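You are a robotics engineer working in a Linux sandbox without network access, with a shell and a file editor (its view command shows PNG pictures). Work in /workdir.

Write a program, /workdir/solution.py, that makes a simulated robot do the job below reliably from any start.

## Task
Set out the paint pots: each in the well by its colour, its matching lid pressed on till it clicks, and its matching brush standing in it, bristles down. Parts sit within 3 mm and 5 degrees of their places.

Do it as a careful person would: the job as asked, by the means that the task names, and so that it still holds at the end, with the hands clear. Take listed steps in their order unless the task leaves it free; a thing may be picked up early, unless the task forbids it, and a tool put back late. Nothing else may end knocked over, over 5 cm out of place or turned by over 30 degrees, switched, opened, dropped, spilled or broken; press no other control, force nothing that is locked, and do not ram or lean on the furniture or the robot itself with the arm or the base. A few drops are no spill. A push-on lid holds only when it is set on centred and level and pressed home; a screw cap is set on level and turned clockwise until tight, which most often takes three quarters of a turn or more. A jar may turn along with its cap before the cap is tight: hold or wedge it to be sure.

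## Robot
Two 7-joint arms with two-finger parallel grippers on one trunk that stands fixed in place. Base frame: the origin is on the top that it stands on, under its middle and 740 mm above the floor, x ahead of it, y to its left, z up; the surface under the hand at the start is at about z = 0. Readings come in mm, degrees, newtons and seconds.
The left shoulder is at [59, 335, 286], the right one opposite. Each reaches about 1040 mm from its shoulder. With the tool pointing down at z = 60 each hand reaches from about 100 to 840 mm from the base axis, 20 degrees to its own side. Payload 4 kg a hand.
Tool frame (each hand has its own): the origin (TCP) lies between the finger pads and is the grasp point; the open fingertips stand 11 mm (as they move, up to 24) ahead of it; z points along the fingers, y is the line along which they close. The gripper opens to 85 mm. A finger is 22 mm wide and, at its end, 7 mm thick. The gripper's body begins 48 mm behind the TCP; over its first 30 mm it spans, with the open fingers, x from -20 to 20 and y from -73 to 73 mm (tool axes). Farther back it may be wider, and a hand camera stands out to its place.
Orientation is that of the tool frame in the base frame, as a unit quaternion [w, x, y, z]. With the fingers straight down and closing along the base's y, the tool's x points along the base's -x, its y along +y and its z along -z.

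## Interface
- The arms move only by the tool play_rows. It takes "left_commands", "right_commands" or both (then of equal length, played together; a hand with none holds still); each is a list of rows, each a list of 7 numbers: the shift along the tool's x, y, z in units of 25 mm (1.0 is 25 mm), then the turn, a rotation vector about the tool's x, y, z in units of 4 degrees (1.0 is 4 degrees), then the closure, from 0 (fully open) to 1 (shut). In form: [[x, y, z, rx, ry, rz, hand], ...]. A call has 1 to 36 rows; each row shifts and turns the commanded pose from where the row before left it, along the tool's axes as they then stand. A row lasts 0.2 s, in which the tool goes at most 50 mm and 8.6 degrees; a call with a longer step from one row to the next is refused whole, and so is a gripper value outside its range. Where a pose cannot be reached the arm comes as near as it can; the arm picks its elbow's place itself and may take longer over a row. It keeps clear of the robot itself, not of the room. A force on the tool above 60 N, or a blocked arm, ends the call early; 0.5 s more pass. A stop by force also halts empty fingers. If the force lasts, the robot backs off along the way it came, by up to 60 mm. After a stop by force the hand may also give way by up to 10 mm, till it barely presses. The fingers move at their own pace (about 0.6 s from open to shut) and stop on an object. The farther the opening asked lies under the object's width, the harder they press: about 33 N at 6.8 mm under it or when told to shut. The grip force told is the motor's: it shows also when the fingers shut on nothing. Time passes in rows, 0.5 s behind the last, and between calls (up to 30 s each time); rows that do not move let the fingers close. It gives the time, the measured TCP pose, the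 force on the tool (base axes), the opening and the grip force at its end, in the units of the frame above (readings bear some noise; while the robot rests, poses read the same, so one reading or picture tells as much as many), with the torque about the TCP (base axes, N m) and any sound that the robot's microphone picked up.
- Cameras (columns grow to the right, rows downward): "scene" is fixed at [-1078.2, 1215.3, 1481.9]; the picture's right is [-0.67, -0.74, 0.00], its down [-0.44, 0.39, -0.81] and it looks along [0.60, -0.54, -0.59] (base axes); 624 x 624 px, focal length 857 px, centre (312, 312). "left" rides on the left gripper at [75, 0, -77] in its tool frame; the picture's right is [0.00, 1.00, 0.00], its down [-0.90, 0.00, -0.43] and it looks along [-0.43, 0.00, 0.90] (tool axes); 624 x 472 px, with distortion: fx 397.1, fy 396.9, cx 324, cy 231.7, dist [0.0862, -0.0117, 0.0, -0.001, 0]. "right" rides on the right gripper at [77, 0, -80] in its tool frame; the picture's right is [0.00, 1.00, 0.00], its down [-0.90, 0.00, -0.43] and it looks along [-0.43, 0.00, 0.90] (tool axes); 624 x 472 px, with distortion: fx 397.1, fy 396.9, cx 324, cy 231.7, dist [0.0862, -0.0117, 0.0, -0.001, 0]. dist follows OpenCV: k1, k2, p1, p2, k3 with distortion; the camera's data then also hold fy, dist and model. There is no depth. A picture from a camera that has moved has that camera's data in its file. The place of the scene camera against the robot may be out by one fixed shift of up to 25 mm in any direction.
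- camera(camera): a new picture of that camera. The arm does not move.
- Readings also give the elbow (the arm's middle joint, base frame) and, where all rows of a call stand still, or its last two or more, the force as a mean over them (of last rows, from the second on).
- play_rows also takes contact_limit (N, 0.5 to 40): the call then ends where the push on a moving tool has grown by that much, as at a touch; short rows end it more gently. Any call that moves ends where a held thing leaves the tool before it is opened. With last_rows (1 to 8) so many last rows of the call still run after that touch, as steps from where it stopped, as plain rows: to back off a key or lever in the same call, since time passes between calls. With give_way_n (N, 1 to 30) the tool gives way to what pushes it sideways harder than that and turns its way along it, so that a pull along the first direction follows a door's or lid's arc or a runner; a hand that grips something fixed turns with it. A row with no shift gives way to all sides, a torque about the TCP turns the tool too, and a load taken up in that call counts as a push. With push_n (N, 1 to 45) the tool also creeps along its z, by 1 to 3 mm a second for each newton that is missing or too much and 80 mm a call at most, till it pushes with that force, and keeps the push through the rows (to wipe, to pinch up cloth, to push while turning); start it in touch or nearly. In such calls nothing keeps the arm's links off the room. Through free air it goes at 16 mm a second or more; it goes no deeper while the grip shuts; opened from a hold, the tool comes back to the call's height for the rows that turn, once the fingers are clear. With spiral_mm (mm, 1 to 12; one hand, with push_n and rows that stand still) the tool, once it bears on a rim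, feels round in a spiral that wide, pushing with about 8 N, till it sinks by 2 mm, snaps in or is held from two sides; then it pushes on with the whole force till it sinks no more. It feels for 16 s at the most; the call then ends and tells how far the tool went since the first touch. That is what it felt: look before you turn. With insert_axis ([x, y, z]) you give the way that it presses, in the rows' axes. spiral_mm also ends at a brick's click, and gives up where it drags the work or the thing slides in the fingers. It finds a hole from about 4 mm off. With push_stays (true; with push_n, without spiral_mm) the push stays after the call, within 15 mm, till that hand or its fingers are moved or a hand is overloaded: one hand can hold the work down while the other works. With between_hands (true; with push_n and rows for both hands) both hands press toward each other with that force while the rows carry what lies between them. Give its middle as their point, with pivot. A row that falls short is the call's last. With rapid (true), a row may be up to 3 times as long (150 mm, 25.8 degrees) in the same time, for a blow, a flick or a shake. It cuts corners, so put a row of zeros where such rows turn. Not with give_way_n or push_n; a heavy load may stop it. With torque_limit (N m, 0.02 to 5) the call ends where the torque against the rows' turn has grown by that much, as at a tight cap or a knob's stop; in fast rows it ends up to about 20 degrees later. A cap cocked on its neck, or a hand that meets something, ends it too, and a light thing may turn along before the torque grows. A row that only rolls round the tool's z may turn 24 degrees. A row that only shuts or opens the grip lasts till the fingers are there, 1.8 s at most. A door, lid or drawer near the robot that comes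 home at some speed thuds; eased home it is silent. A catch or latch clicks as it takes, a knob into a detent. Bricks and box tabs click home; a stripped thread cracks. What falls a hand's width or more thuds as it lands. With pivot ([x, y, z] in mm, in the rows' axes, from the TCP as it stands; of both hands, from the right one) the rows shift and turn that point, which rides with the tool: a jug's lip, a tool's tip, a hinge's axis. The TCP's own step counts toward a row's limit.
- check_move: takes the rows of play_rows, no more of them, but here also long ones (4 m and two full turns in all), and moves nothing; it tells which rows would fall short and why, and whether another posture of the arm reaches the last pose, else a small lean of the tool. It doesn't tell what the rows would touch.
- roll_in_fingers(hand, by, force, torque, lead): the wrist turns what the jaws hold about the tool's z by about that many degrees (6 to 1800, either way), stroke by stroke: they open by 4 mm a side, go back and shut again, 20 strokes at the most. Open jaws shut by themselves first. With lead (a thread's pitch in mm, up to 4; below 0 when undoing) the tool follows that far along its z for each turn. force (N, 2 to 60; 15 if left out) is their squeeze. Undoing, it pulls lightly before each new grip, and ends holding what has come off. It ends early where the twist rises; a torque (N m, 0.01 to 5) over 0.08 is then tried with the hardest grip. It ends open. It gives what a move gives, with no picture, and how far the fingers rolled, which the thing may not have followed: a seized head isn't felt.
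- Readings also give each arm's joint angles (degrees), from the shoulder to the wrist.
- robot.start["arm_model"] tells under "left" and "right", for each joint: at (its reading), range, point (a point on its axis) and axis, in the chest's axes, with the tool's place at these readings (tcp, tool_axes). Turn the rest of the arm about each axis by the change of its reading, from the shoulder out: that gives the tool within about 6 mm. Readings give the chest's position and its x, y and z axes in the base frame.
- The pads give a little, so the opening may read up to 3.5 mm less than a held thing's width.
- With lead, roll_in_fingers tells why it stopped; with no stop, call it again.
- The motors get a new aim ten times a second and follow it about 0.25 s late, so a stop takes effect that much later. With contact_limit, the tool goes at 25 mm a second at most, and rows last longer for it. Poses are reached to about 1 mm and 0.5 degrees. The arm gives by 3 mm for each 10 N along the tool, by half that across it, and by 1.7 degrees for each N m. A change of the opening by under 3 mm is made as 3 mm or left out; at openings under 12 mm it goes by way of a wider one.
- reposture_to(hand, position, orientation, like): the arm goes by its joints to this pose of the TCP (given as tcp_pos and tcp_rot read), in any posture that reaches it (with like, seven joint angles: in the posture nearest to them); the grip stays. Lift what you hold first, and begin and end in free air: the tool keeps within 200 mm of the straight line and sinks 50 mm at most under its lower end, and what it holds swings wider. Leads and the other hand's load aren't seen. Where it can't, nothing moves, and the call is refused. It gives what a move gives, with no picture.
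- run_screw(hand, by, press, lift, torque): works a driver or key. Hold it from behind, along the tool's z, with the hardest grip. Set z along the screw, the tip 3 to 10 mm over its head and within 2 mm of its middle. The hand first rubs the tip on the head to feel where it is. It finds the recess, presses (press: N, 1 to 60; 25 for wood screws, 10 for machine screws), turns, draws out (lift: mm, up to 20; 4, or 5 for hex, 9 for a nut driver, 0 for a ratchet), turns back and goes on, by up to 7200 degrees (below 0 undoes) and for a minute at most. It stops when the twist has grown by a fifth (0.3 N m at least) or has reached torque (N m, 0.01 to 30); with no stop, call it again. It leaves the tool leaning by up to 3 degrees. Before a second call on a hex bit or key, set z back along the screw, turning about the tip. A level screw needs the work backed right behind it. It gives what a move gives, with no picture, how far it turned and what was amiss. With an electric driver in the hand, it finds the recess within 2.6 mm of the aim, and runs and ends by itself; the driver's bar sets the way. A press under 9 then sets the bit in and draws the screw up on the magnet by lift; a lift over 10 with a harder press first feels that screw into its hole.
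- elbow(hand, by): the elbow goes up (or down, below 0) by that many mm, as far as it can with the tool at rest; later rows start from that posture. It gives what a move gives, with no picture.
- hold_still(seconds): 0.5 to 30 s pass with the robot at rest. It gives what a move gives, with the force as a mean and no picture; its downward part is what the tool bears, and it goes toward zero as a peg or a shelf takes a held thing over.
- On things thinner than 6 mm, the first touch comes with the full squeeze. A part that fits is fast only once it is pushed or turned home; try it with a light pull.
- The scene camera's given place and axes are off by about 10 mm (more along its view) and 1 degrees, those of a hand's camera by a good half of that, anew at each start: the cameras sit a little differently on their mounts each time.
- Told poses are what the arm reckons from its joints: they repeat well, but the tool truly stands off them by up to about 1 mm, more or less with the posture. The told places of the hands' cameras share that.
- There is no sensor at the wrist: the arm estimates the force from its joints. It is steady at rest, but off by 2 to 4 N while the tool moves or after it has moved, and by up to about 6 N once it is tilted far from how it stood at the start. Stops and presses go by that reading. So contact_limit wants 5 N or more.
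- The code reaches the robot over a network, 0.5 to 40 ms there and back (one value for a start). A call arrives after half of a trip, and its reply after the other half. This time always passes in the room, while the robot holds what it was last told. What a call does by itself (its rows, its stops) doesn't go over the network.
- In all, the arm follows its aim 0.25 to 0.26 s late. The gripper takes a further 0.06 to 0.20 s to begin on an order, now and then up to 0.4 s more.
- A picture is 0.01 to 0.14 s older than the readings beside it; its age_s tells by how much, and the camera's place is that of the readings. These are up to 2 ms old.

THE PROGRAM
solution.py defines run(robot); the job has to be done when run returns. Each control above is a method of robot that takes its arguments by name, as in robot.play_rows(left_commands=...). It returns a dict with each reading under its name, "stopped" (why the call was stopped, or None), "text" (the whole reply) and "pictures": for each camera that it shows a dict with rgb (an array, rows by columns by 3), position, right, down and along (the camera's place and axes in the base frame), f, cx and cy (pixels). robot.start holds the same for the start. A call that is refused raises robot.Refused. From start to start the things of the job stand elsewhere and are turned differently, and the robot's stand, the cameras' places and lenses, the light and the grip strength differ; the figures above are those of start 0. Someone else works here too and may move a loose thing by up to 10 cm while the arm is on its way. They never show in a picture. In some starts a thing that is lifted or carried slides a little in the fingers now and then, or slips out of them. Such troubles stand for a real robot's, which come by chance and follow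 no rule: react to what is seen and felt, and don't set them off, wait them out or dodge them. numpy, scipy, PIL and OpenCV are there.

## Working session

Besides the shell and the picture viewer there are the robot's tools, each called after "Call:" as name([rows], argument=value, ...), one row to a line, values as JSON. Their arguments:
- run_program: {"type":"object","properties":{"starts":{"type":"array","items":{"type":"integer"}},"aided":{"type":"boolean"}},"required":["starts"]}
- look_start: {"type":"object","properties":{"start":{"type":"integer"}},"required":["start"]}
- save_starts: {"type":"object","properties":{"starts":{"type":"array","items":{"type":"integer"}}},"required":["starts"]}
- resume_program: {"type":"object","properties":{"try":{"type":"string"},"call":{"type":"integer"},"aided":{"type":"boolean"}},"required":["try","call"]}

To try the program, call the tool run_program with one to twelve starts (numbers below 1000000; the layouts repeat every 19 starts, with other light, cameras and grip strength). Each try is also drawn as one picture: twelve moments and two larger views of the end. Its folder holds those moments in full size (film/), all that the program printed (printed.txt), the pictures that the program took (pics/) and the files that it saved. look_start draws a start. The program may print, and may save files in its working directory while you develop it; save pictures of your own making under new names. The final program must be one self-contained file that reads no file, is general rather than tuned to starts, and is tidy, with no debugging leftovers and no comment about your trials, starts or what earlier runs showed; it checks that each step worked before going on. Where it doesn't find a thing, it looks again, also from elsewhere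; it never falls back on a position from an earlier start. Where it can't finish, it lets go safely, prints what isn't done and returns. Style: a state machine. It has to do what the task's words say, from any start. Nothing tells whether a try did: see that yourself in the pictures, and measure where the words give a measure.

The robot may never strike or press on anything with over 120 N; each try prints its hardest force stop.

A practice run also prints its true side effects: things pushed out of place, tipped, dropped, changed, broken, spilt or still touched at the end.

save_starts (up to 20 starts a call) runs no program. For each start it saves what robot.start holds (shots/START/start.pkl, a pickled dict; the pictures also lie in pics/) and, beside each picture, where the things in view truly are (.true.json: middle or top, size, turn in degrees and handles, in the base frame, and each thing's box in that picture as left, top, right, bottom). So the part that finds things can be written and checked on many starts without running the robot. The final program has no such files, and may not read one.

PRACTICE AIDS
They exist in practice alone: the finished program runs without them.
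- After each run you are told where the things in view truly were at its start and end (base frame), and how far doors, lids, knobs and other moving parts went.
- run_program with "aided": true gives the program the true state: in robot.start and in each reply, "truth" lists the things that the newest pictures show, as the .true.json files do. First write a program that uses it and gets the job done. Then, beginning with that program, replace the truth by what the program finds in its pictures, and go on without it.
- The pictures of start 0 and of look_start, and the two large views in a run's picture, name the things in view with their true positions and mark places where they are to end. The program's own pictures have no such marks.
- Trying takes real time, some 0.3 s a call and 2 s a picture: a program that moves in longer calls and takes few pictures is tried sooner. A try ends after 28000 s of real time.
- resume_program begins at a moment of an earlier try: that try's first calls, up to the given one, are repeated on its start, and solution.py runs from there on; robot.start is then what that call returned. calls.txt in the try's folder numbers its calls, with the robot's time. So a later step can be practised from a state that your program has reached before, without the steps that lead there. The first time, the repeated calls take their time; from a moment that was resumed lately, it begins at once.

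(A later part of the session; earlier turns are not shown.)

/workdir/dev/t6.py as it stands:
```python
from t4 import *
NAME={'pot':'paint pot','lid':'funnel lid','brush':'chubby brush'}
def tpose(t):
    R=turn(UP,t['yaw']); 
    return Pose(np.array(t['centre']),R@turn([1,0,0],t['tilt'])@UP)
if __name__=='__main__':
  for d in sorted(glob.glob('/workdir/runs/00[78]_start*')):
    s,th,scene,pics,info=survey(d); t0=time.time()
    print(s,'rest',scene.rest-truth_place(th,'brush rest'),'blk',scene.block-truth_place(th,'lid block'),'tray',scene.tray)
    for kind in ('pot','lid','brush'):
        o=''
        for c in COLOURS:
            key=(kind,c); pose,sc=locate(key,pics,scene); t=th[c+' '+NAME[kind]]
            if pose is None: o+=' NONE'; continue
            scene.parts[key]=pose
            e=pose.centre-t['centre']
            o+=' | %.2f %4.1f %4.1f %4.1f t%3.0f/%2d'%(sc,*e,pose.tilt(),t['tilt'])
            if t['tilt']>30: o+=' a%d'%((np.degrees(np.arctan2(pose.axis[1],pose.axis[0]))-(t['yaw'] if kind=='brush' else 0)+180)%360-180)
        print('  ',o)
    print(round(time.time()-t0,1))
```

```bash
cd /workdir/dev; cat s5_body.py s6_job.py
```

```text
# ---------------------------------------------------------------- the robot

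class Setback(Exception):
    """A step did not go as planned; the state machine looks again and starts the step anew."""


class NoWay(Setback):
    """An arm found no path to a posture, and has not moved."""


class Body:
    """The robot's readings, and its moves, which are checked against what is known of the scene."""

    def __init__(self, robot, scene):
        self.robot, self.scene = robot, scene
        self.readings = dict(robot.start)
        self.arms = {hand: Arm(robot.start, hand) for hand in HANDS}
        self.aim = {hand: FULL_OPENING for hand in HANDS}       # the opening that was last asked for
        self.load = {hand: None for hand in HANDS}              # (key, pose in the tool's axes)
        self.cameras = {hand: Camera() for hand in HANDS}
        self.rng = np.random.default_rng(0)

    def call(self, control, **arguments):
        try:
            self.readings.update(getattr(self.robot, control)(**arguments))
        except self.robot.Refused as refusal:
            raise Setback(f"{control} was refused: {refusal}") from refusal

    def pose(self, hand):
        w, x, y, z = self.readings[hand + "_tcp_rot"]
        return np.array(self.readings[hand + "_tcp_pos"], float), Rotation.from_quat([x, y, z, w]).as_matrix()

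    def angles(self, hand):
        return np.array(self.readings[hand + "_joint angles"], float)

    def opening(self, hand):
        return self.readings[hand + "_gripper_width"]

    def force(self, hand):
        return np.array(self.readings[hand + "_ft_force"], float)

    def holds(self, hand):
        return self.readings[hand + "_grip_force"] > 3 and self.opening(hand) > 5

    def heard_click(self):
        return any(sound in self.readings["text"] for sound in ("snap", "click"))

    def other_arm(self, hand):
        other = other_hand(hand)
        return self.arms[other].solids(self.angles(other))

    def obstacles(self, hand):
        """Everything that a travelling hand has to keep clear of."""
        carried = [self.load[hand][0]] if self.load[hand] else []
        return self.scene.room(TRAVEL_HEIGHT) + self.scene.things(without=carried) + self.other_arm(hand)

    def spheres(self, hand):
        spheres = hand_spheres(self.opening(hand))
        if self.load[hand]:
            (kind, _), held = self.load[hand]
            spheres = np.vstack([spheres, load_spheres(kind, held)])
        return spheres

    def rows(self, hand, rows, **options):
        """Plays rows of (shift, turn) in mm and degrees.  Tells whether they ran to their end."""
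        commands = [[*map(float, np.r_[row[:3] / 25, row[3:] / 4]), 1 - self.aim[hand] / FULL_OPENING] for row in rows]
        self.call("play_rows", **{hand + "_commands": commands}, **options)
        return not self.readings["stopped"]

    def grip(self, hand, opening):
        self.aim[hand] = opening
        self.rows(hand, np.zeros((1, 6)))

    def slide(self, hand, position, axes=None, step=15.0, **options):
        """Moves the TCP in a straight line."""
        here, now = self.pose(hand)
        twist = np.zeros(3) if axes is None else Rotation.from_matrix(now.T @ axes).as_rotvec(degrees=True)
        count = int(min(max(np.linalg.norm(position - here) / step, np.linalg.norm(twist) / 4), 35)) + 1
        frames = now @ turn(twist, np.arange(count) / count)
        return self.rows(hand, np.c_[(position - here) @ frames, np.tile(twist, (count, 1))] / count, **options)

    def settle_at(self, hand, position, axes):
        """Goes to a nearby pose as exactly as the arm can."""
        for _ in range(3):
            if not self.slide(hand, position, axes):
                raise Setback(f"the {hand} hand was stopped: {self.readings['stopped']}")
            if np.linalg.norm(self.pose(hand)[0] - position) < 0.4:
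                return
        if np.linalg.norm(self.pose(hand)[0] - position) > 3:
            raise Setback(f"the {hand} hand fell short of its aim")

    def rise(self, hand):
        """Lifts a hand, with what it holds, straight up to the travel height."""
        position, axes = self.pose(hand)
        height = rise_needed(position[None], axes[None], self.spheres(hand))[0]
        return height < 1 or self.slide(hand, position + height * UP)

    def travel(self, hand, goal, position=None, axes=None):
        """Takes an arm to a posture along a free path; position and axes fix its last pose exactly."""
        arm, now = self.arms[hand], self.angles(hand)
        path = find_path(arm, now, goal, self.spheres(hand), self.obstacles(hand), self.rng)
        if path is None:
            raise NoWay(f"no free path for the {hand} arm")
        stops = [stop for a, b in zip([now] + path, path) for stop in short_legs(arm, a, b)]
        tcp, tool, _, _ = arm.forward(np.array(stops))
        if position is not None:
            tcp[-1], tool[-1] = position, axes
        for stop, place, frame in zip(stops, tcp, tool):
            x, y, z, w = Rotation.from_matrix(frame).as_quat().tolist()
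            self.call("reposture_to", hand=hand, position=place.tolist(), orientation=[w, x, y, z], like=stop.tolist())
            if self.readings["stopped"]:
                raise Setback(f"the {hand} arm was stopped: {self.readings['stopped']}")

    def stow(self, hand):
        if np.abs(self.angles(hand) - STOWED).max() > 5:
            self.travel(hand, STOWED)

    def picture(self, hand):
        self.call("hold_still", seconds=0.5)
        shot = self.robot.camera(camera=hand)["pictures"][hand]
        arms = self.other_arm(hand) + self.arms[hand].solids(self.angles(hand))[:2]
        return Picture(shot, self.cameras[hand], *self.pose(hand), self.opening(hand), arms)

    def look(self, hand, target, distance, slants=(0, 12, 25, 38), yaw=None, unlike=None, without=(), avoid=()):
        """Takes a picture of a point (None if the hand finds no place for that).

        yaw is the wanted turn of the hand, unlike a direction of view to keep away from, without are
        the parts that may be at the point, and avoid further solids to keep clear of.
        """
        target = np.array(target, float)
        angles, direction, yaws, cost = viewpoints(self.arms[hand], target, distance, self.obstacles(hand) + list(avoid), slants)
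        screens = self.scene.room()[1:] + self.scene.things(without) + self.other_arm(hand) + [self.arms[hand].column]
        cost = cost + 2 * effort(angles, self.angles(hand)) + np.abs(angle(direction, -UP) - slants[0]) / 20
        cost += 5 * ~in_sight(target - distance * direction, target - 20 * direction, screens)
        if yaw is not None:
            cost += np.abs((yaws - yaw + 180) % 360 - 180) / 8
        if unlike is not None:
            cost += np.maximum(45 - angle(direction, unlike), 0) / 5
        for k in np.argsort(cost)[:3]:
            try:
                self.travel(hand, angles[k])
            except NoWay:
                continue
            if self.aim[hand] != FULL_OPENING:
                self.grip(hand, FULL_OPENING)
            return self.picture(hand)
        return None


def other_hand(hand):
    return HANDS[1 - HANDS.index(hand)]
# ---------------------------------------------------------------- the job

# Points on the table that each hand looks at to map it (y toward the hand's own side).
MAP_POINTS = ((110, 130), (210, 400), (430, 330), (520, 60), (700, 300), (290, 0))
TRAY_VIEWS = ((380, 95), (340, 165), (240, -130), (230, 150), (230, 25))       # distance and yaw
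ENTRY = {"pot": 20.0, "lid": 9.0, "brush": 63.0}        # how far over its place a part meets its seat
SHORT = {"pot": [0.0], "lid": [0.0], "brush": [6.0, 18.0, 30.0]}    # heights over its place to let it go at
TRIES = 6               # for each part
PRESS_OPENING = 38.0    # sets the fingertips on a lid's flat ring
SEEN = 0.65             # the share of an outline that has to be borne out


class State(Enum):
    CALIBRATE = auto()
    MAP = auto()
    CHOOSE = auto()
    FIND = auto()
    PICK = auto()
    CARRY = auto()
    INSERT = auto()
    RELEASE = auto()
    PRESS = auto()
    CHECK = auto()
    RECOVER = auto()
    REVIEW = auto()
    END = auto()


class Job:
    """The state machine.  Each state is the method of its name, and returns the next state."""

    def __init__(self, robot):
        self.scene = Scene()
        self.body = Body(robot, self.scene)
        self.key = self.plan = self.hand = self.witness = None
        self.views = []                 # the latest pictures of the part in work
        self.clicked = set()
        self.tries, self.alarms = Counter(), Counter()
        self.calibrated = False

    def run(self):
        state, setbacks = State.CALIBRATE, 0
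        while state is not State.END and setbacks < 60:
            try:
                state = getattr(self, state.name.lower())()
            except Setback as setback:
                print(f"{state.name.lower()} {self.name(self.key)}: {setback}")
                state, setbacks = State.RECOVER, setbacks + 1
        self.end()

    @staticmethod
    def name(key):
        return f"{key[1]} {key[0]}" if key else "table"

    # ------------------------------------------------------------ getting to know the table

    def calibrate(self):
        """Finds the tray, and from it how each hand's camera sits."""
        body, scene = self.body, self.scene
        for hand in HANDS:
            body.slide(hand, np.r_[body.pose(hand)[0][:2], 360.0], step=30)
        places = []
        for hand in HANDS:
            side = body.arms[hand].side
            body.stow(other_hand(hand))
            for x, y in ((290, 0), (290, 140), (290, -140), (420, 0), (170, 0)):
                picture = body.look(hand, (x, y, 0) if scene.tray is None else on_table(scene.tray, UP), 450, (0, 12, 25), 30 * side)
                if picture and find_tray(picture, scene):
                    break
            else:
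                raise Setback("the tray is not in sight")
            pictures = [picture]
            for distance, yaw in TRAY_VIEWS:
                picture = body.look(hand, on_table(scene.tray, (-10, 0, TRAY_TOP)), distance, (0, 12, 25), yaw * side)
                if picture:
                    pictures.append(picture)
                    agreement = calibrate(pictures, scene, [20, 20, 3])
            if len(pictures) < 4 or agreement.min() < 0.5:
                raise Setback(f"the {hand} camera's pictures of the tray do not agree")
            places.append(scene.tray)
        scene.tray, self.calibrated = np.mean(places, axis=0), True
        return State.MAP

    def map(self):
        """Looks over the whole table, and notes the furniture and the loose parts."""
        body, scene, pictures = self.body, self.scene, []
        for hand in sorted(HANDS, key=lambda h: np.abs(body.angles(h) - STOWED).max(), reverse=True):
            body.stow(other_hand(hand))
            pictures += [body.look(hand, (x, y * body.arms[hand].side, 0), 480) for x, y in MAP_POINTS]
        pictures = [picture for picture in pictures if picture]
        find_furniture(pictures, scene)
        for place in (scene.rest, scene.block):
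            if place is not None:
                pictures += self.look_at(on_table(place, (0, 0, 30)), 400)
        if any(place is None for place in (scene.rest, scene.block, scene.leaflet)):
            for x, y in product((200, 450), (-520, -180, 180, 520)):
                pictures += self.look_at((x, y, 0), 480)
        find_furniture(pictures, scene)
        loose = [key for key in product(KINDS, COLOURS) if key not in scene.done]
        for key in loose:
            scene.parts.pop(key, None)
        for least in (0.85, SEEN - 0.1):
            for key in [key for key in loose if key not in scene.parts]:
                pose, score = locate(key, pictures, scene)
                if score > least:
                    scene.parts[key] = pose
        return State.CHOOSE

    def look_at(self, target, distance, **options):
        """A list with a picture of a point, by the nearer hand if it can; empty if neither can."""
        for hand in sorted(HANDS, key=lambda h: -self.body.arms[h].side * target[1] + 100 * self.is_stowed(h)):
            self.body.stow(other_hand(hand))
            picture = self.body.look(hand, target, distance, **options)
            if picture:
                return [picture]
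        return []

    def is_stowed(self, hand):
        return np.abs(self.body.angles(hand) - STOWED).max() <= 5

    def alarmed(self, picture):
        """Whether a picture calls for a new map.  One part's turn gives rise to two at the most."""
        if self.alarms[self.key] >= 2 or not shows_change(picture, self.scene):
            return False
        self.alarms[self.key] += 1
        print("something on the table has moved")
        return True

    # ------------------------------------------------------------ one part after the other

    def choose(self):
        """All pots come first, then the lids, then the brushes.  A part that gave trouble waits its turn."""
        done = self.scene.done
        for below, kind in zip((None,) + KINDS, KINDS):
            ready = [(kind, colour) for colour in COLOURS if (kind, colour) not in done
                     and self.tries[kind, colour] < TRIES and (below is None or (below, colour) in done)]
            if ready:
                self.key = min(ready, key=lambda key: self.tries[key] // 2)
                self.tries[self.key] += 1
                return State.FIND
        return State.REVIEW

    def find(self):
        """Looks closely at the part, and plans its move."""
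        scene, key = self.scene, self.key
        if key not in scene.parts:
            print(f"the {self.name(key)} is not in sight")
            return State.MAP
        known = scene.parts[key]
        self.views = self.look_at(known.centre, 270, slants=(25, 12, 38, 0), without=[key])
        if self.views and self.alarmed(self.views[0]):
            self.tries[key] -= 1
            return State.MAP
        pose, score = measure(key, known, self.views, scene.things([key]), [5, 5, 1, 2, 3])
        if score < SEEN or np.linalg.norm(pose.centre - known.centre) > 6:
            del scene.parts[key]
            return State.MAP
        scene.parts[key] = settled(key[0], pose)
        self.plan = self.plan_for(key)
        if self.plan is None:
            raise Setback("no grasp takes it to its place")
        self.hand = self.plan.hand
        return State.PICK

    def solids_for(self, hand, key):
        return self.scene.room() + self.scene.things([key]) + self.body.arms[other_hand(hand)].solids(STOWED)

    def plan_for(self, key):
        kind, scene = key[0], self.scene
        solids = {hand: self.solids_for(hand, key) for hand in HANDS}
        targets = [(scene.home(key).raised(height), height / 20) for height in SHORT[kind]]
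        return plan_move(self.body.arms, solids, kind, HOLDS[kind], scene.parts[key], targets)

    def pick(self):
        body, scene, key, plan, hand = self.body, self.scene, self.key, self.plan, self.hand
        body.stow(other_hand(hand))
        body.travel(hand, plan.pick.hover_angles, plan.pick.hover, plan.pick.axes)
        body.grip(hand, plan.hold.opening)
        picture, known = body.picture(hand), scene.parts[key]
        if self.alarmed(picture):
            self.tries[key] -= 1
            return State.MAP
        pose, score = measure(key, known, self.views + [picture], scene.things([key]), [4, 4, 3, 3, 3], (12, 6, 3, 2))
        if score < SEEN or np.linalg.norm(pose.centre - known.centre) > 6:
            raise Setback("it is not where it was seen")
        pose = scene.parts[key] = settled(key[0], pose)
        axes = swing(known.axis, pose.axis) @ plan.pick.axes
        position = pose.centre - axes @ plan.held.centre
        body.slide(hand, position - BACK_OFF * axes[:, 2], axes)
        body.slide(hand, position, axes, step=5, contact_limit=7)
        if np.linalg.norm(body.pose(hand)[0] - position) > 3:
            raise Setback("the fingers met something on their way to it")
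        body.grip(hand, plan.hold.squeeze)
        if not body.holds(hand) or abs(body.opening(hand) - plan.hold.width) > 7:
            body.grip(hand, plan.hold.opening)
            raise Setback("the fingers did not get it")
        held = pose.seen_from(*body.pose(hand))
        body.load[hand] = key, Pose(held.centre * [1, 0, 1], unit(held.axis * [1, 0, 1]))
        del scene.parts[key]
        if not body.rise(hand) or not body.holds(hand):
            raise Setback("it did not come up with the hand")
        return State.CARRY

    def carried(self):
        return self.body.load[self.hand][1].carried_to(*self.body.pose(self.hand))

    def carry(self):
        """Takes the part to above its place, and measures how it sits in the fingers."""
        body, key, plan, hand = self.body, self.key, self.plan, self.hand
        for _ in range(3):
            held, here = body.load[hand][1], body.angles(hand)
            ways = reaches(body.arms[hand], key[0], plan.hold, held, plan.target, self.solids_for(hand, key))
            if not ways:
                raise Setback("it cannot be set down as it is held")
            way = min(ways, key=lambda reach: reach.cost + effort(here, reach.lifted_angles))
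            body.stow(other_hand(hand))
            body.travel(hand, way.lifted_angles, way.lifted, way.axes)
            if key[0] == "brush":
                self.post_witness(way)
            now = self.inspect()
            held_now = now.seen_from(*body.pose(hand))
            body.load[hand] = key, held_now
            if np.linalg.norm(held_now.centre - held.centre) < 6 and angle(held_now.axis, held.axis) < 6:
                break
        return State.INSERT

    def post_witness(self, way):
        """Sets the other hand where its camera sees the brush's tip and the lid, across the fingers."""
        body, arm = self.body, self.body.arms[self.hand]
        low = arm.follow(way.lifted_angles[None], way.position[None], way.axes[None])[0]
        back = arm.follow(low[None], way.hover[None], way.axes[None])[0]
        picture = body.look(other_hand(self.hand), self.scene.well(self.key[1], 95), 260, (55, 45, 65), unlike=way.axes[:, 2],
                            without=[("lid", self.key[1])], avoid=arm.solids(low) + arm.solids(back))
        self.witness = other_hand(self.hand) if picture else None

    def inspect(self):
        """Where the held part is, measured against the tray."""
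        body, scene, key, hand = self.body, self.scene, self.key, self.hand
        if not body.holds(hand):
            raise Setback("it has slipped out of the fingers")
        expected, (tcp, tool) = self.carried(), body.pose(hand)
        pictures = [body.picture(hand)]
        if key[0] == "brush" and self.witness:
            pictures.append(body.picture(self.witness))
            pictures[1].arms = []
        for picture in pictures:
            register(picture, scene, scene.things() + part_solids(key[0], expected))
        best = None, 0.0
        for pivot in (0, 10, -10, 22, -22, 40, -40):
            grip, swung = tcp - self.plan.hold.depth * tool[:, 2], turn(tool[:, 1], pivot)
            guess = Pose(grip + swung @ (expected.centre - grip), swung @ expected.axis)
            found = measure(key, guess, pictures, scene.things(), [3, 3, 3, 5, 1], (20, 10, 5, 3, 2), tool[:, 1])
            best = max(best, found, key=lambda result: result[1])
            if best[1] > 0.8:
                break
        if best[1] < 0.5:
            raise Setback("it cannot be made out in the fingers")
        return best[0]

    def bring(self, wanted):
        """The pose of the tool that puts the held part at the wanted pose."""
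        held, axes = self.body.load[self.hand][1], self.body.pose(self.hand)[1]
        axes = swing(axes @ held.axis, wanted.axis) @ axes
        return wanted.centre - axes @ held.centre, axes

    def insert(self):
        """Lines the part up just over its seat, and lowers it in by feel."""
        body, key, hand, target = self.body, self.key, self.hand, self.plan.target
        home = self.scene.home(key)
        over = home.raised(ENTRY[key[0]] + (12 if key[0] == "brush" else 6))
        for _ in range(4):
            body.settle_at(hand, *self.bring(over))
            now = self.inspect()
            body.load[hand] = key, now.seen_from(*body.pose(hand))
            if np.linalg.norm(now.centre - over.centre) < 1.5 and now.tilt() < 1.5:
                break
        body.settle_at(hand, *self.bring(over.raised(-3)))
        body.slide(hand, *self.bring(target.raised(-3)), step=4, contact_limit=6)
        if not body.holds(hand):
            raise Setback("it has slipped out of the fingers")
        if self.carried().centre[2] > target.centre[2] + 2.5:
            axis = body.pose(hand)[1].T @ -UP
            body.rows(hand, np.zeros((3, 6)), push_n=9, spiral_mm=4, insert_axis=axis.tolist())
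            body.slide(hand, body.pose(hand)[0] + (target.centre[2] - 2 - self.carried().centre[2]) * UP, step=4, contact_limit=6)
        if self.carried().centre[2] > target.centre[2] + 3:
            raise Setback("it does not go in")
        return State.RELEASE

    def release(self):
        body, hand, key = self.body, self.hand, self.key
        self.scene.parts[key] = self.scene.home(key)
        body.grip(hand, self.plan.hold.opening)
        body.load[hand] = None
        position, axes = body.pose(hand)
        body.slide(hand, position - BACK_OFF * axes[:, 2])
        body.rise(hand)
        return State.PRESS if key[0] == "lid" else State.CHECK

    def press(self):
        """Presses the lid home with the fingertips, straight from above."""
        body, scene, key, hand = self.body, self.scene, self.key, self.hand
        hold = Hold(22.5, -fingertip(PRESS_OPENING), 0, PRESS_OPENING, PRESS_OPENING, PRESS_OPENING)
        home = scene.home(key)
        ways = reaches(body.arms[hand], "lid", hold, held_pose(hold, 0), home.raised(5), self.solids_for(hand, key))
        if not ways:
            raise Setback("the hand cannot get over it")
        way = min(ways, key=lambda reach: reach.cost + 3 * effort(body.angles(hand), reach.hover_angles))
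        body.travel(hand, way.hover_angles, way.hover, way.axes)
        picture = body.picture(hand)
        told = picture.position
        register(picture, scene, [solid for other, pose in scene.parts.items() for solid in part_solids(other[0], pose)])
        pose, score = measure(key, home.raised(1), [picture], scene.things([key, ("pot", key[1])]), [3, 3, 3, 4, 4])
        if score < SEEN or np.linalg.norm((pose.centre - home.centre)[:2]) > 3 or pose.tilt() > 6:
            scene.parts[key] = pose
            raise Setback("it does not lie centred and level on its pot")
        body.grip(hand, PRESS_OPENING)
        body.settle_at(hand, way.position + told - picture.position, way.axes)
        body.slide(hand, body.pose(hand)[0] - 12 * UP, step=3, contact_limit=6)
        for force in (22, 34, 45):
            if not body.heard_click():
                body.rows(hand, np.zeros((8, 6)), push_n=force)
        if body.heard_click():
            self.clicked.add(key)
        body.slide(hand, way.hover, way.axes)
        if key not in self.clicked:
            raise Setback("it did not click")
        return State.CHECK

    def is_home(self, key, picture):
        scene, home = self.scene, self.scene.home(key)
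        same = [(kind, key[1]) for kind in KINDS]
        spread = [1, 1, 8, 3, 3] if key[0] == "brush" else [2, 2, 2, 3, 3]
        pose, score = measure(key, home, [picture], scene.things([key]), spread, (12, 6, 3, 2))
        return score > 0.5 and np.linalg.norm(pose.centre - home.centre) < 4.5 and pose.tilt() < 6

    def check(self):
        body, scene, key = self.body, self.scene, self.key
        views = [body.picture(self.witness if key[0] == "brush" and self.witness else self.hand)]
        for attempt in range(3):
            for picture in views:
                register(picture, scene, scene.things())
                if self.is_home(key, picture):
                    scene.done.add(key)
                    return State.CHOOSE
            if attempt < 2:
                views = self.look_at(scene.home(key).centre, 260, slants=(38, 25, 50), without=[(kind, key[1]) for kind in KINDS],
                                     unlike=views[0].axes[2] if views else None)
        raise Setback("it is not seen in its place")

    def recover(self):
        body, scene, hand = self.body, self.scene, self.hand
        if not self.calibrated:
            self.tries[None] += 1
            return State.CALIBRATE if self.tries[None] < 3 else State.END
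        if hand and body.load[hand]:
            if body.holds(hand):
                body.rise(hand)
                self.tries[self.key] += 1
                return State.CARRY if self.tries[self.key] < TRIES else State.END
            body.load[hand] = None
        for hand in HANDS:
            body.rise(hand)
        return State.MAP

    def review(self):
        return State.END

    def end(self):
        for hand in HANDS:
            self.body.stow(hand)
        undone = [self.name(key) for key in product(KINDS, COLOURS) if key not in self.scene.done]
        print("Not done: " + ", ".join(undone) if undone else "All four paint pots are set out.")


def run(robot):
    Job(robot).run()
```

```bash
cd /workdir/dev; cat dbg.py; cat build.sh; cat ov.py t7.py; sed -n 300,600p ../runs/009_start16/log.txt | grep -v "moved.*score 0.[0-4]" | cut -c1-170 | head -120
```

```text
# ---- development logging only
import pickle,time,traceback,sys
_LOG=open('log.txt','w'); _shots=[]; _job=[None]
def L(*a): print(*a,file=_LOG,flush=True)
np.set_printoptions(precision=1,suppress=True,linewidth=200)
_NAME={'pot':'paint pot','lid':'funnel lid','brush':'chubby brush'}
_truth={}
def _tr(r):
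    for t in (r.get('truth') or []):
        if isinstance(t,dict) and 'name' in t: _truth[t['name']]=t
def _wrap(cls,name,after):
    f=getattr(cls,name)
    def g(self,*a,**k):
        r=f(self,*a,**k); after(self,r,*a,**k); return r
    setattr(cls,name,g)
_n=[0]
def _call(self,r,control,**k):
    _n[0]+=1; R=self.readings; h=k.get('hand') or ('left' if 'left_commands' in k else 'right' if 'right_commands' in k else None)
    if control=='hold_still': return
    extra=[l for l in R['text'].split('\n') if any(w in l for w in ('heard','reach','felt','spiral','sank','slid','left the'))]
    L(f"  #{_n[0]} t{R['clock']:.0f} {control[:4]} {h[0]}",{a:b for a,b in k.items() if a in('contact_limit','push_n','spiral_mm','give_way_n')} or '',self.pose(h)[0],'F',self.force(h),'w',self.opening(h),R[h+'_grip_force'],R['stopped'] or '',*extra)
_wrap(Body,'call',_call)
class _Rob:
    def __init__(s,r): s.r=r; s.start=r.start; s.Refused=r.Refused
    def __getattr__(s,n): return getattr(s.r,n)
    def camera(s,camera):
        r=s.r.camera(camera=camera); _n[0]+=1; _truth.clear(); _tr(r); s.last=r; return r
def _pic(self,p,hand):
    p.n=_n[0]; _shots.append(dict(n=p.n,hand=hand,shot=self.robot.last['pictures'][hand],pose=(p.tcp,p.tool),opening=p.opening,error=p.camera.error.copy(),grey=p.camera.grey,truth=dict(_truth),angles={h:self.angles(h) for h in HANDS}))
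    _shots[-1]['shot']={k:v for k,v in _shots[-1]['shot'].items() if k!='rgb'}
    p.truth=dict(_truth)
_wrap(Body,'picture',_pic)
_measure=measure; _mlog=[]
def measure(key,pose,pictures,*a,**k):
    r=_measure(key,pose,pictures,*a,**k); who=sys._getframe(1).f_code.co_name
    if who!='locate' and pictures:
        t=pictures[-1].truth.get(key[1]+' '+_NAME[key[0]])
        L(f'   {who} {key} pics',[p.n for p in pictures],'at',r[0].centre,'ax',np.round(r[0].axis*57.3,1),'moved',r[0].centre-pose.centre,f'{angle(r[0].axis,pose.axis):.1f} score {r[1]:.2f}',*(['ERR',r[0].centre-t['centre'],'tilt',t['tilt']] if t else []))
        _mlog.append((who,key,pose,r,[(p.n,p.position) for p in pictures]))
    return r
_register=register
def register(p,*a):
    q=p.position; _register(p,*a); L('   register',p.n,p.position-q)
_sc=shows_change
def shows_change(p,s):
    r=_sc(p,s)
    if r: L('   CHANGE in',p.n)
    return r
for _s in State:
    if _s is not State.END:
        def _mk(f,n):
            def g(self):
                L(n.upper(),self.key if n not in('choose',) else '',f'cpu {time.process_time():.0f}')
                try: r=f(self)
                except Setback as e: L('  SETBACK',e); raise
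                if n=='calibrate': L(self.scene.tray,[c.error for c in self.body.cameras.values()])
                if n=='map': L(self.scene.table.ravel(),self.scene.block,self.scene.rest,self.scene.leaflet,{k[1][0]+k[0]:(np.round(p.centre).tolist(),int(p.tilt())) for k,p in self.scene.parts.items() if k not in self.scene.done})
                if n=='find' and r is State.PICK: p=self.plan; L('   plan',p.hand,p.hold.along,p.hold.depth,'lean',np.round(np.degrees(np.arctan2(p.held.axis[0],-p.held.axis[2]))),'cost',round(p.cost,1),'to',p.target.centre)
                return r
            return g
        setattr(Job,_s.name.lower(),_mk(getattr(Job,_s.name.lower()),_s.name.lower()))
def run(robot):
    job=Job(_Rob(robot))
    try: job.run()
    finally:
        def plain(o):
            if isinstance(o,Pose): return {'centre':o.centre,'axis':o.axis}
            if isinstance(o,(list,tuple)): return type(o)(plain(x) for x in o)
            if isinstance(o,dict): return {k:plain(v) for k,v in o.items()}
            return o
        pickle.dump(plain(dict(shots=_shots,mlog=_mlog,scene=job.scene.__dict__)),open('dbg.pkl','wb'))
#!/bin/bash
# usage: build.sh [extra dev files appended]
cd /workdir
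python3 - "$@" <<'P'
import sys,glob
fs=sorted(glob.glob('dev/s[0-9]_*.py'))+sys.argv[1:]
open('solution.py','w').write('\n\n\n'.join(open(f).read().strip('\n') for f in fs)+'\n')
open('dev/lib.py','w').write('\n\n\n'.join(open(f).read().strip('\n') for f in sorted(glob.glob('dev/s[0-9]_*.py')))+'\n')
P
python3 -c "import ast;ast.parse(open('/workdir/solution.py').read())"; wc -l solution.py
from t6 import *
def overlay(p,key,pose,solids,size=300,span=None,reach=3):
    c=p.pixels(pose.centre); d=np.linalg.norm(pose.centre-p.position)
    r=(span or (90 if key[0]=='brush' else 48))*397/d; k=size/(2*r)
    M=np.array([[k,0,size/2-k*c[0]],[0,k,size/2-k*c[1]]])
    im=cv2.warpAffine((np.clip(p.rgb*0.5,0,1)**0.7*255).astype(np.uint8)[...,::-1].copy(),M,(size,size),flags=cv2.INTER_CUBIC)
    o,R=in_camera(p.position,p.axes,pose.centre,swing(UP,pose.axis))
    pts,edge,nrm,found=p.edges(part_pieces(key),o,R,reach,solids)
    for u,e,f in zip(p.project(o+pts@R.T),edge,found):
        cv2.circle(im,tuple(np.round((M@np.r_[u,1])*4).astype(int)),3,(255,255,255) if f else (255,0,255),-1,cv2.LINE_AA,2)
        if f: cv2.circle(im,tuple(np.round((M@np.r_[e,1])*4).astype(int)),3,(255,255,0),-1,cv2.LINE_AA,2)
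    return im
def sheet(ims,cols,f='/workdir/v/a.png'):
    ims=list(ims); ims+=[0*ims[0]]*(-len(ims)%cols); cv2.imwrite(f,np.vstack([np.hstack(ims[i:i+cols]) for i in range(0,len(ims),cols)]))
if __name__=='__main__':
    s,th,scene,pics,info=survey('/workdir/runs/008_start3'); ims=[]
    for key in [('pot',c) for c in COLOURS]+[('lid','red'),('lid','yellow')]:
        t=th[key[1]+' '+NAME[key[0]]]; pose=Pose(np.array(t['centre']),UP)
        near=sorted((p for p in pics if p.shows(p.pixels(pose.centre))), key=lambda p: np.linalg.norm(p.position - pose.centre))
        ims+=[overlay(p,key,pose,scene.things(),reach=4) for p in near[:3]]
    sheet(ims,5)
from ov import *
import json
def loadpic(f,cam,opening=85):
    d=json.load(open(f[:-4]+'.json')); d['rgb']=cv2.imread(f)[...,::-1].copy()
    A=np.array([d['right'],d['down'],d['along']]); C=np.array([[0,1,0],[-.9026,0,-.4305],[-.4305,0,.9026]])
    R=A.T@C; return Picture(d,cam,np.array(d['position'])-R@CAMERA_PLACE,R,opening)
if __name__=='__main__':
    cam=Camera(); ims=[]
    for f,box in (('002_start1/pics/017_left',(0,80,200,280)),('005_start16/pics/051_left',(230,130,430,330)),('005_start16/pics/012_left',(230,160,430,360)),('002_start1/pics/011_left',(100,140,300,340)),('002_start1/pics/007_left',(50,70,150,170)),('002_start1/pics/007_left',(450,80,550,180))):
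        im=cv2.imread('/workdir/runs/'+f+'.png')[box[1]:box[3],box[0]:box[2]]; ims.append(cv2.resize(im,(500,500),interpolation=cv2.INTER_NEAREST))
    sheet(ims,3)
    s,th,scene,pics,info=survey('/workdir/runs/008_start3',False)
    im=cv2.imread('/workdir/runs/002_start1/pics/007_left.png')
    print(im[150,68:84,::-1].T); print(im[104:120,112,::-1].T)
    im=cv2.imread('/workdir/runs/002_start1/pics/017_left.png'); print(im[82:100,60,::-1].T)
  #289 t461 play r  [309.1 140.8  97.5] F [-1.2  1.6  0.3] w 56.8 20.7 
  #290 t462 play r  [310.4 140.1  98.7] F [-0.7  0.7  0. ] w 56.8 20.1 
  #291 t462 play r  [309.6 138.6  97.1] F [-2.2  0.8  0.1] w 56.8 20.0 
   register 293 [ 1.1 -0.  -0.5]
   inspect ('lid', 'red') pics [293] at [312.2 140.3  68.5] ax [-3.2 -1.8 57.2] moved [2.5 1.6 3.9] 3.7 score 0.64 ERR [0.2 0.3 1.5] tilt 4
   inspect ('lid', 'red') pics [293] at [312.3 140.5  68.7] ax [-3.7 -2.1 57.1] moved [-0.   0.2  4. ] 5.7 score 0.63 ERR [0.3 0.5 1.7] tilt 4
   inspect ('lid', 'red') pics [293] at [311.7 140.1  67.9] ax [-1.9 -0.9 57.3] moved [4.7 3.  2.9] 12.2 score 0.64 ERR [-0.3  0.1  0.9] tilt 4
   inspect ('lid', 'red') pics [293] at [312.6 140.6  69. ] ax [-4.3 -2.5 57.1] moved [-2.9 -1.6  3.4] 16.9 score 0.64 ERR [0.6 0.6 2. ] tilt 4
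   inspect ('lid', 'red') pics [293] at [311.6 140.1  67.9] ax [-1.8 -0.8 57.3] moved [7.7 4.8 1.6] 24.0 score 0.60 ERR [-0.4  0.1  0.9] tilt 4
  #294 t465 play r  [308.  139.5  93.9] F [-0.4 -0.3  1.8] w 56.8 20.4 
  #295 t465 play r  [309.4 139.8  94.5] F [-0.3  0.   1. ] w 56.8 19.8 
  #296 t466 play r  [308.5 139.4  93.9] F [ 0.6  0.1 -0.2] w 56.8 20.3 
   register 298 [ 1.1 -0.2 -0.6]
   inspect ('lid', 'red') pics [298] at [309.4 139.7  65.5] ax [ 0.2  0.3 57.3] moved [-0.  -0.1  0.1] 0.6 score 0.56 ERR [0.4 0.7 1.5] tilt 1
   inspect ('lid', 'red') pics [298] at [309.6 139.8  65.7] ax [-0.4  0.1 57.3] moved [-1.9 -1.2 -0.2] 9.9 score 0.57 ERR [0.6 0.8 1.7] tilt 1
   inspect ('lid', 'red') pics [298] at [309.3 139.6  65.3] ax [ 0.6  0.6 57.3] moved [ 1.9  1.  -0.1] 8.9 score 0.57 ERR [0.3 0.6 1.3] tilt 1
   inspect ('lid', 'red') pics [298] at [309.9 140.   66. ] ax [-1.1 -0.3 57.3] moved [-4.  -2.5 -0.9] 21.1 score 0.58 ERR [0.9 1.  2. ] tilt 1
   inspect ('lid', 'red') pics [298] at [308.8 139.4  64.8] ax [ 1.9  1.5 57.3] moved [ 4.   2.2 -1.1] 19.4 score 0.58 ERR [-0.2  0.4  0.8] tilt 1
  #299 t468 play r  [308.8 139.1  94.6] F [-0.3 -0.7  0.1] w 56.8 19.7 
   register 301 [ 1.1 -0.3 -0.6]
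   inspect ('lid', 'red') pics [301] at [310.2 140.   65.6] ax [-1.2 -0.7 57.3] moved [0.2 0.4 0.2] 1.6 score 0.60 ERR [0.2 0.  1.6] tilt 1
   inspect ('lid', 'red') pics [301] at [310.4 140.2  65.8] ax [-1.7 -1.  57.3] moved [-1.7 -0.7  0. ] 7.9 score 0.59 ERR [0.4 0.2 1.8] tilt 1
   inspect ('lid', 'red') pics [301] at [310.  140.   65.4] ax [-0.6 -0.5 57.3] moved [ 2.3  1.6 -0.1] 11.0 score 0.61 ERR [ 0.  -0.   1.4] tilt 1
   inspect ('lid', 'red') pics [301] at [310.6 140.3  66.1] ax [-2.5 -1.4 57.2] moved [-4.  -2.1 -0.7] 18.9 score 0.58 ERR [0.6 0.3 2.1] tilt 1
   inspect ('lid', 'red') pics [301] at [309.3 139.5  64.6] ax [ 1.3  0.9 57.3] moved [ 4.2  2.7 -1.5] 20.5 score 0.61 ERR [-0.7 -0.5  0.6] tilt 1
  #302 t470 play r  [308.7 139.1  91. ] F [-0.2  0.  -0.2] w 56.8 20.1 
  #303 t471 play r  [308.5 140.1  92.5] F [-0.7 -0.2 -0.8] w 56.8 19.9 
  #304 t472 play r  [308.7 139.2  91.1] F [-0.6  0.1  1.1] w 56.8 20.0 
  #305 t473 play r {'contact_limit': 6} [309.3 139.8  80.9] F [-0.2  0.7  0.9] w 56.8 20.1 stopped in row 4 (right hand): the force on the tool changed by as much as was 
RELEASE ('lid', 'red') cpu 41
  #306 t475 play r  [309.2 139.7  80.8] F [-0.2  0.7 -0.1] w 76.3 0.1 
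  #307 t476 play r  [309.4 139.3 126.7] F [-0.3  1.6  0.3] w 76.3 0.0 
PRESS ('lid', 'red') cpu 41
  #308 t477 repo r  [310.3 140.2 144.9] F [-1.5 -1.6 -0.8] w 76.3 0.1 
   register 310 [ 1.2 -0.2 -0.1]
   press ('lid', 'red') pics [310] at [310.3 140.1  52.9] ax [ 0.3  0.3 57.3] moved [0.7 0.1 1.4] 0.4 score 0.75 ERR [0.3 0.1 1.9] tilt 0
  #311 t479 play r  [310.1 140.3 144.5] F [-1.5 -1.6 -0.7] w 38.4 0.0 
  #312 t480 play r  [307.9 139.6 100.5] F [-0.6  2.4  0.1] w 38.4 0.0 
  #313 t481 play r  [308.6 140.5 100.5] F [-0.5  1.9  1.1] w 38.4 0.1 
  #314 t482 play r  [308.2 139.8 100.5] F [ 0.3  0.9 -0.1] w 38.4 0.1 
  #315 t483 play r {'contact_limit': 6} [308.8 140.4  96.1] F [ 0.4 -0.1  2.8] w 38.4 0.1 stopped in row 4 (right hand): the force on the tool changed by as much as was a
  #316 t485 play r {'push_n': 22} [308.6 140.9  94.7] F [-3.2 -4.  22.4] w 39.6 3.0  heard: snap
  #317 t486 play r  [308.9 139.9 108.8] F [0.  0.6 1.2] w 38.4 0.2 stopped in row 3 (right hand): the held thing left the tool; the commanded pose is now the measured one
CHECK ('lid', 'red') cpu 41
   register 319 [ 1.2 -0.3 -0.2]
   is_home ('lid', 'red') pics [319] at [310.  140.3  50.8] ax [ 1.3  0.6 57.3] moved [0.4 0.3 0.3] 1.4 score 0.62 ERR [0.  0.3 0.8] tilt 0
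CHOOSE  cpu 42
FIND ('lid', 'yellow') cpu 42
  #320 t490 repo r  [ 490.4 -106.7  203.4] F [-0.5  1.1  1.1] w 38.4 0.1 
  #321 t491 play r  [ 490.5 -106.1  203. ] F [0.2 1.  0.2] w 85.2 0.0 
   find ('lid', 'yellow') pics [323] at [ 463.8 -122.4   29.9] ax [ 0.7  0.4 57.3] moved [-0.6  0.6  1.2] 2.7 score 0.90 ERR [-1.2  0.6  0.9] tilt 0
   plan right 16 -14.5 lean 0.0 cost 2.9 to [309.5  60.   50.5]
PICK ('lid', 'yellow') cpu 42
  #324 t495 repo r  [ 463.7 -122.2  107. ] F [0.2 1.2 0.8] w 85.2 0.0 
  #325 t496 play r  [ 463.7 -122.2  107.1] F [0.3 1.2 0.8] w 76.3 0.0 
   pick ('lid', 'yellow') pics [323, 327] at [ 464.2 -122.2   30.7] ax [ 1.1  0.6 57.3] moved [0.4 0.3 2.2] 1.3 score 0.94 ERR [-0.8  0.8  1.7] tilt 0
  #328 t498 play r  [ 464.7 -122.2  103.8] F [0.7 0.1 0. ] w 76.3 0.2 
  #329 t500 play r {'contact_limit': 7} [ 464.6 -122.5   58.7] F [0.2 0.8 1.5] w 76.3 0.0 
  #330 t502 play r  [ 464.7 -122.4   59.1] F [0.1 0.9 1.9] w 54.1 13.2 
  #331 t504 play r  [ 464.1 -122.9  146.6] F [ 0.2  0.5 -0.4] w 54.1 13.1 
CARRY ('lid', 'yellow') cpu 42
  #332 t506 repo r  [309.1  60.6 146.7] F [-0.1  0.6  1.2] w 54.1 13.7 
   register 334 [ 0.8 -0.5 -0.7]
   inspect ('lid', 'yellow') pics [334] at [306.8  59.1 113.5] ax [ 4.4  2.2 57.1] moved [-2.1 -1.4 -2.6] 5.0 score 0.74 ERR [-3.2 -1.9 -2.5] tilt 0
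   inspect ('lid', 'yellow') pics [334] at [307.1  59.3 113.8] ax [ 3.6  1.8 57.2] moved [-4.2 -2.6 -2.5] 14.1 score 0.76 ERR [-2.9 -1.7 -2.2] tilt 0
   inspect ('lid', 'yellow') pics [334] at [306.4  58.9 113.1] ax [ 5.3  2.7 57. ] moved [-0.  -0.2 -3.3] 4.0 score 0.73 ERR [-3.6 -2.1 -2.9] tilt 0
   inspect ('lid', 'yellow') pics [334] at [306.   58.6 112.7] ax [ 6.8  3.6 56.8] moved [ 2.4  1.2 -4.7] 14.2 score 0.71 ERR [-4.  -2.4 -3.3] tilt 0
   inspect ('lid', 'yellow') pics [334] at [297.1  53.5 111.9] ax [37.  21.4 38.1] moved [-2.9 -1.8 -8.2] 8.4 score 0.55 ERR [-12.9  -7.5  -4.1] tilt 0
INSERT ('lid', 'yellow') cpu 43
  #335 t509 play r  [310.1  59.5  98.3] F [-0.1  2.2 -1.3] w 56.4 20.7 
  #336 t509 play r  [309.5  60.5  98.1] F [-0.6  1.4 -0.6] w 56.8 22.5 
  #337 t510 play r  [309.6  60.4  98.1] F [-0.5  1.3 -0.7] w 56.8 22.5 
   register 339 [ 0.8 -0.2 -0.2]
   inspect ('lid', 'yellow') pics [339] at [312.   62.   69.6] ax [-2.9 -1.9 57.2] moved [2.8 1.8 4.5] 3.6 score 0.66 ERR [-0.   0.   1.6] tilt 4
   inspect ('lid', 'yellow') pics [339] at [312.3  62.2  70. ] ax [-3.8 -2.4 57.1] moved [0.3 0.3 4.8] 5.4 score 0.65 ERR [0.3 0.2 2. ] tilt 4
   inspect ('lid', 'yellow') pics [339] at [311.6  61.8  69. ] ax [-1.7 -1.2 57.3] moved [5.2 3.1 3.4] 12.2 score 0.66 ERR [-0.4 -0.2  1. ] tilt 4
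   inspect ('lid', 'yellow') pics [339] at [312.5  62.4  70.3] ax [-4.5 -2.8 57.1] moved [-2.7 -1.4  4.4] 16.5 score 0.62 ERR [0.5 0.4 2.3] tilt 4
   inspect ('lid', 'yellow') pics [339] at [310.9  61.4  68.2] ax [ 0.5  0.1 57.3] moved [7.7 4.6 1.2] 21.7 score 0.59 ERR [-1.1 -0.6  0.2] tilt 4
  #340 t512 play r  [309.5  59.1  95. ] F [-1.4  0.9  0.5] w 56.8 21.9 
  #341 t513 play r  [308.3  59.2  93.6] F [-0.5  1.   0.7] w 56.8 22.3 
  #342 t514 play r  [308.6  59.1  94.5] F [-0.7  0.5 -0.1] w 56.8 22.2 
   register 344 [ 0.9 -0.3 -0.4]
   inspect ('lid', 'yellow') pics [344] at [309.6  60.   66.1] ax [-0.7 -0.4 57.3] moved [0.1 0.4 0.3] 0.9 score 0.58 ERR [0.6 1.  2.1] tilt 0
   inspect ('lid', 'yellow') pics [344] at [309.8  60.2  66.4] ax [-1.4 -0.8 57.3] moved [-1.8 -0.7  0.3] 8.3 score 0.55 ERR [0.8 1.2 2.4] tilt 0
   inspect ('lid', 'yellow') pics [344] at [309.3  59.9  65.8] ax [-0.1 -0.2 57.3] moved [2.  1.5 0. ] 10.3 score 0.60 ERR [0.3 0.9 1.8] tilt 0
   inspect ('lid', 'yellow') pics [344] at [310.1  60.4  66.8] ax [-2.2 -1.2 57.2] moved [-3.9 -1.9 -0.3] 19.4 score 0.56 ERR [1.1 1.4 2.8] tilt 0
   inspect ('lid', 'yellow') pics [344] at [308.5  59.4  64.9] ax [ 2.3  1.2 57.2] moved [ 3.7  2.5 -1.5] 19.5 score 0.60 ERR [-0.5  0.4  0.9] tilt 0
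  #345 t516 play r  [308.1  59.6  95.5] F [-1.   0.8  0.3] w 56.8 22.3 
  #346 t516 play r  [308.2  58.9  94.4] F [-1.7  1.  -0.2] w 56.8 22.3 
  #347 t517 play r  [308.5  59.   95.4] F [-1.3  1.   0. ] w 56.8 21.6 
   register 349 [ 0.8 -0.2 -0.4]
   inspect ('lid', 'yellow') pics [349] at [310.6  60.2  67. ] ax [-2.9 -1.6 57.2] moved [1.  0.3 1.1] 3.4 score 0.62 ERR [0.6 0.2 2. ] tilt 3
   inspect ('lid', 'yellow') pics [349] at [310.8  60.3  67.3] ax [-3.5 -2.  57.2] moved [-1.  -0.9  1. ] 5.9 score 0.62 ERR [0.8 0.3 2.3] tilt 3
   inspect ('lid', 'yellow') pics [349] at [310.3  60.   66.6] ax [-2.  -1.2 57.3] moved [2.9 1.4 0.6] 12.4 score 0.63 ERR [0.3 0.  1.6] tilt 3
   inspect ('lid', 'yellow') pics [349] at [311.2  60.5  67.8] ax [-4.4 -2.5 57.1] moved [-3.3 -2.2  0.5] 16.9 score 0.60 ERR [1.2 0.5 2.8] tilt 3
   inspect ('lid', 'yellow') pics [349] at [309.6  59.6  65.7] ax [ 0.3  0.2 57.3] moved [ 4.9  2.5 -1.1] 21.6 score 0.57 ERR [-0.4 -0.4  0.7] tilt 3
  #350 t519 play r  [308.9  60.2  94.9] F [-0.4  1.9  0.4] w 56.8 22.3 
  #351 t520 play r  [308.8  59.1  93. ] F [0.3 0.6 0.6] w 56.8 22.6 
  #352 t521 play r  [309.   59.1  94.3] F [ 0.5 -0.6 -0.3] w 56.8 22.4 
   register 354 [ 0.9 -0.2 -0.2]
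   inspect ('lid', 'yellow') pics [354] at [310.   59.6  66. ] ax [-0.8 -0.2 57.3] moved [0.3 0.1 0.5] 1.1 score 0.58 ERR [-0.   0.6  2. ] tilt 0
   inspect ('lid', 'yellow') pics [354] at [310.2  59.7  66.3] ax [-1.4 -0.5 57.3] moved [-1.6 -1.   0.4] 8.3 score 0.59 ERR [0.2 0.7 2.3] tilt 0
   inspect ('lid', 'yellow') pics [354] at [309.7  59.4  65.7] ax [-0.   0.3 57.3] moved [2.2 1.2 0.1] 10.1 score 0.59 ERR [-0.3  0.4  1.7] tilt 0
   inspect ('lid', 'yellow') pics [354] at [310.5  59.9  66.7] ax [-2.2 -1.1 57.2] moved [-3.7 -2.2 -0.1] 19.3 score 0.57 ERR [0.5 0.9 2.7] tilt 0
   inspect ('lid', 'yellow') pics [354] at [309.1  59.1  65. ] ax [ 2.   1.4 57.2] moved [ 4.1  2.3 -1.3] 19.9 score 0.57 ERR [-0.9  0.1  1. ] tilt 0
  #355 t523 play r  [308.5  60.   91.4] F [-1.   0.1  0.9] w 56.8 22.5 
  #356 t524 play r  [308.8  59.2  91.3] F [-0.5  0.1  1. ] w 56.8 22.7 
  #357 t525 play r {'contact_limit': 6} [309.1  59.1  80.9] F [-0.1 -0.8  1.4] w 56.8 21.8 stopped in row 4 (right hand): the force on the tool changed by as much as was 
RELEASE ('lid', 'yellow') cpu 44
  #358 t526 play r  [309.1  59.1  80.7] F [-0.1 -0.6  0.6] w 76.3 0.0 
  #359 t528 play r  [307.8  59.1 125.7] F [-0.1  0.7 -0.1] w 76.3 0.1 
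PRESS ('lid', 'yellow') cpu 44
  #360 t528 repo r  [309.6  60.2 145.2] F [-0.5  0.2  0.9] w 76.3 0.1 
   register 362 [ 0.7 -0.  -0.2]
   press ('lid', 'yellow') pics [362] at [309.5  59.8  52.4] ax [ 0.9  1.1 57.3] moved [ 0.1 -0.2  0.9] 1.4 score 0.69 ERR [-0.5  0.8  1.4] tilt 0
  #363 t531 play r  [309.5  60.1 144.9] F [-0.4  0.3  0.8] w 38.4 0.0 
  #364 t532 play r  [309.   59.5  99.9] F [-1.7  1.9 -0.4] w 38.4 0.0 
  #365 t533 play r  [308.4  60.  101. ] F [-0.5  0.4  0.3] w 38.4 0.1 
  #366 t534 play r  [308.9  60.8 100.2] F [-1.5  0.9  0.2] w 38.4 0.1 
  #367 t535 play r {'contact_limit': 6} [309.3  61.1  95.9] F [0.  0.9 1.4] w 38.4 0.0 stopped in row 4 (right hand): the force on the tool changed by as much as was aske
```

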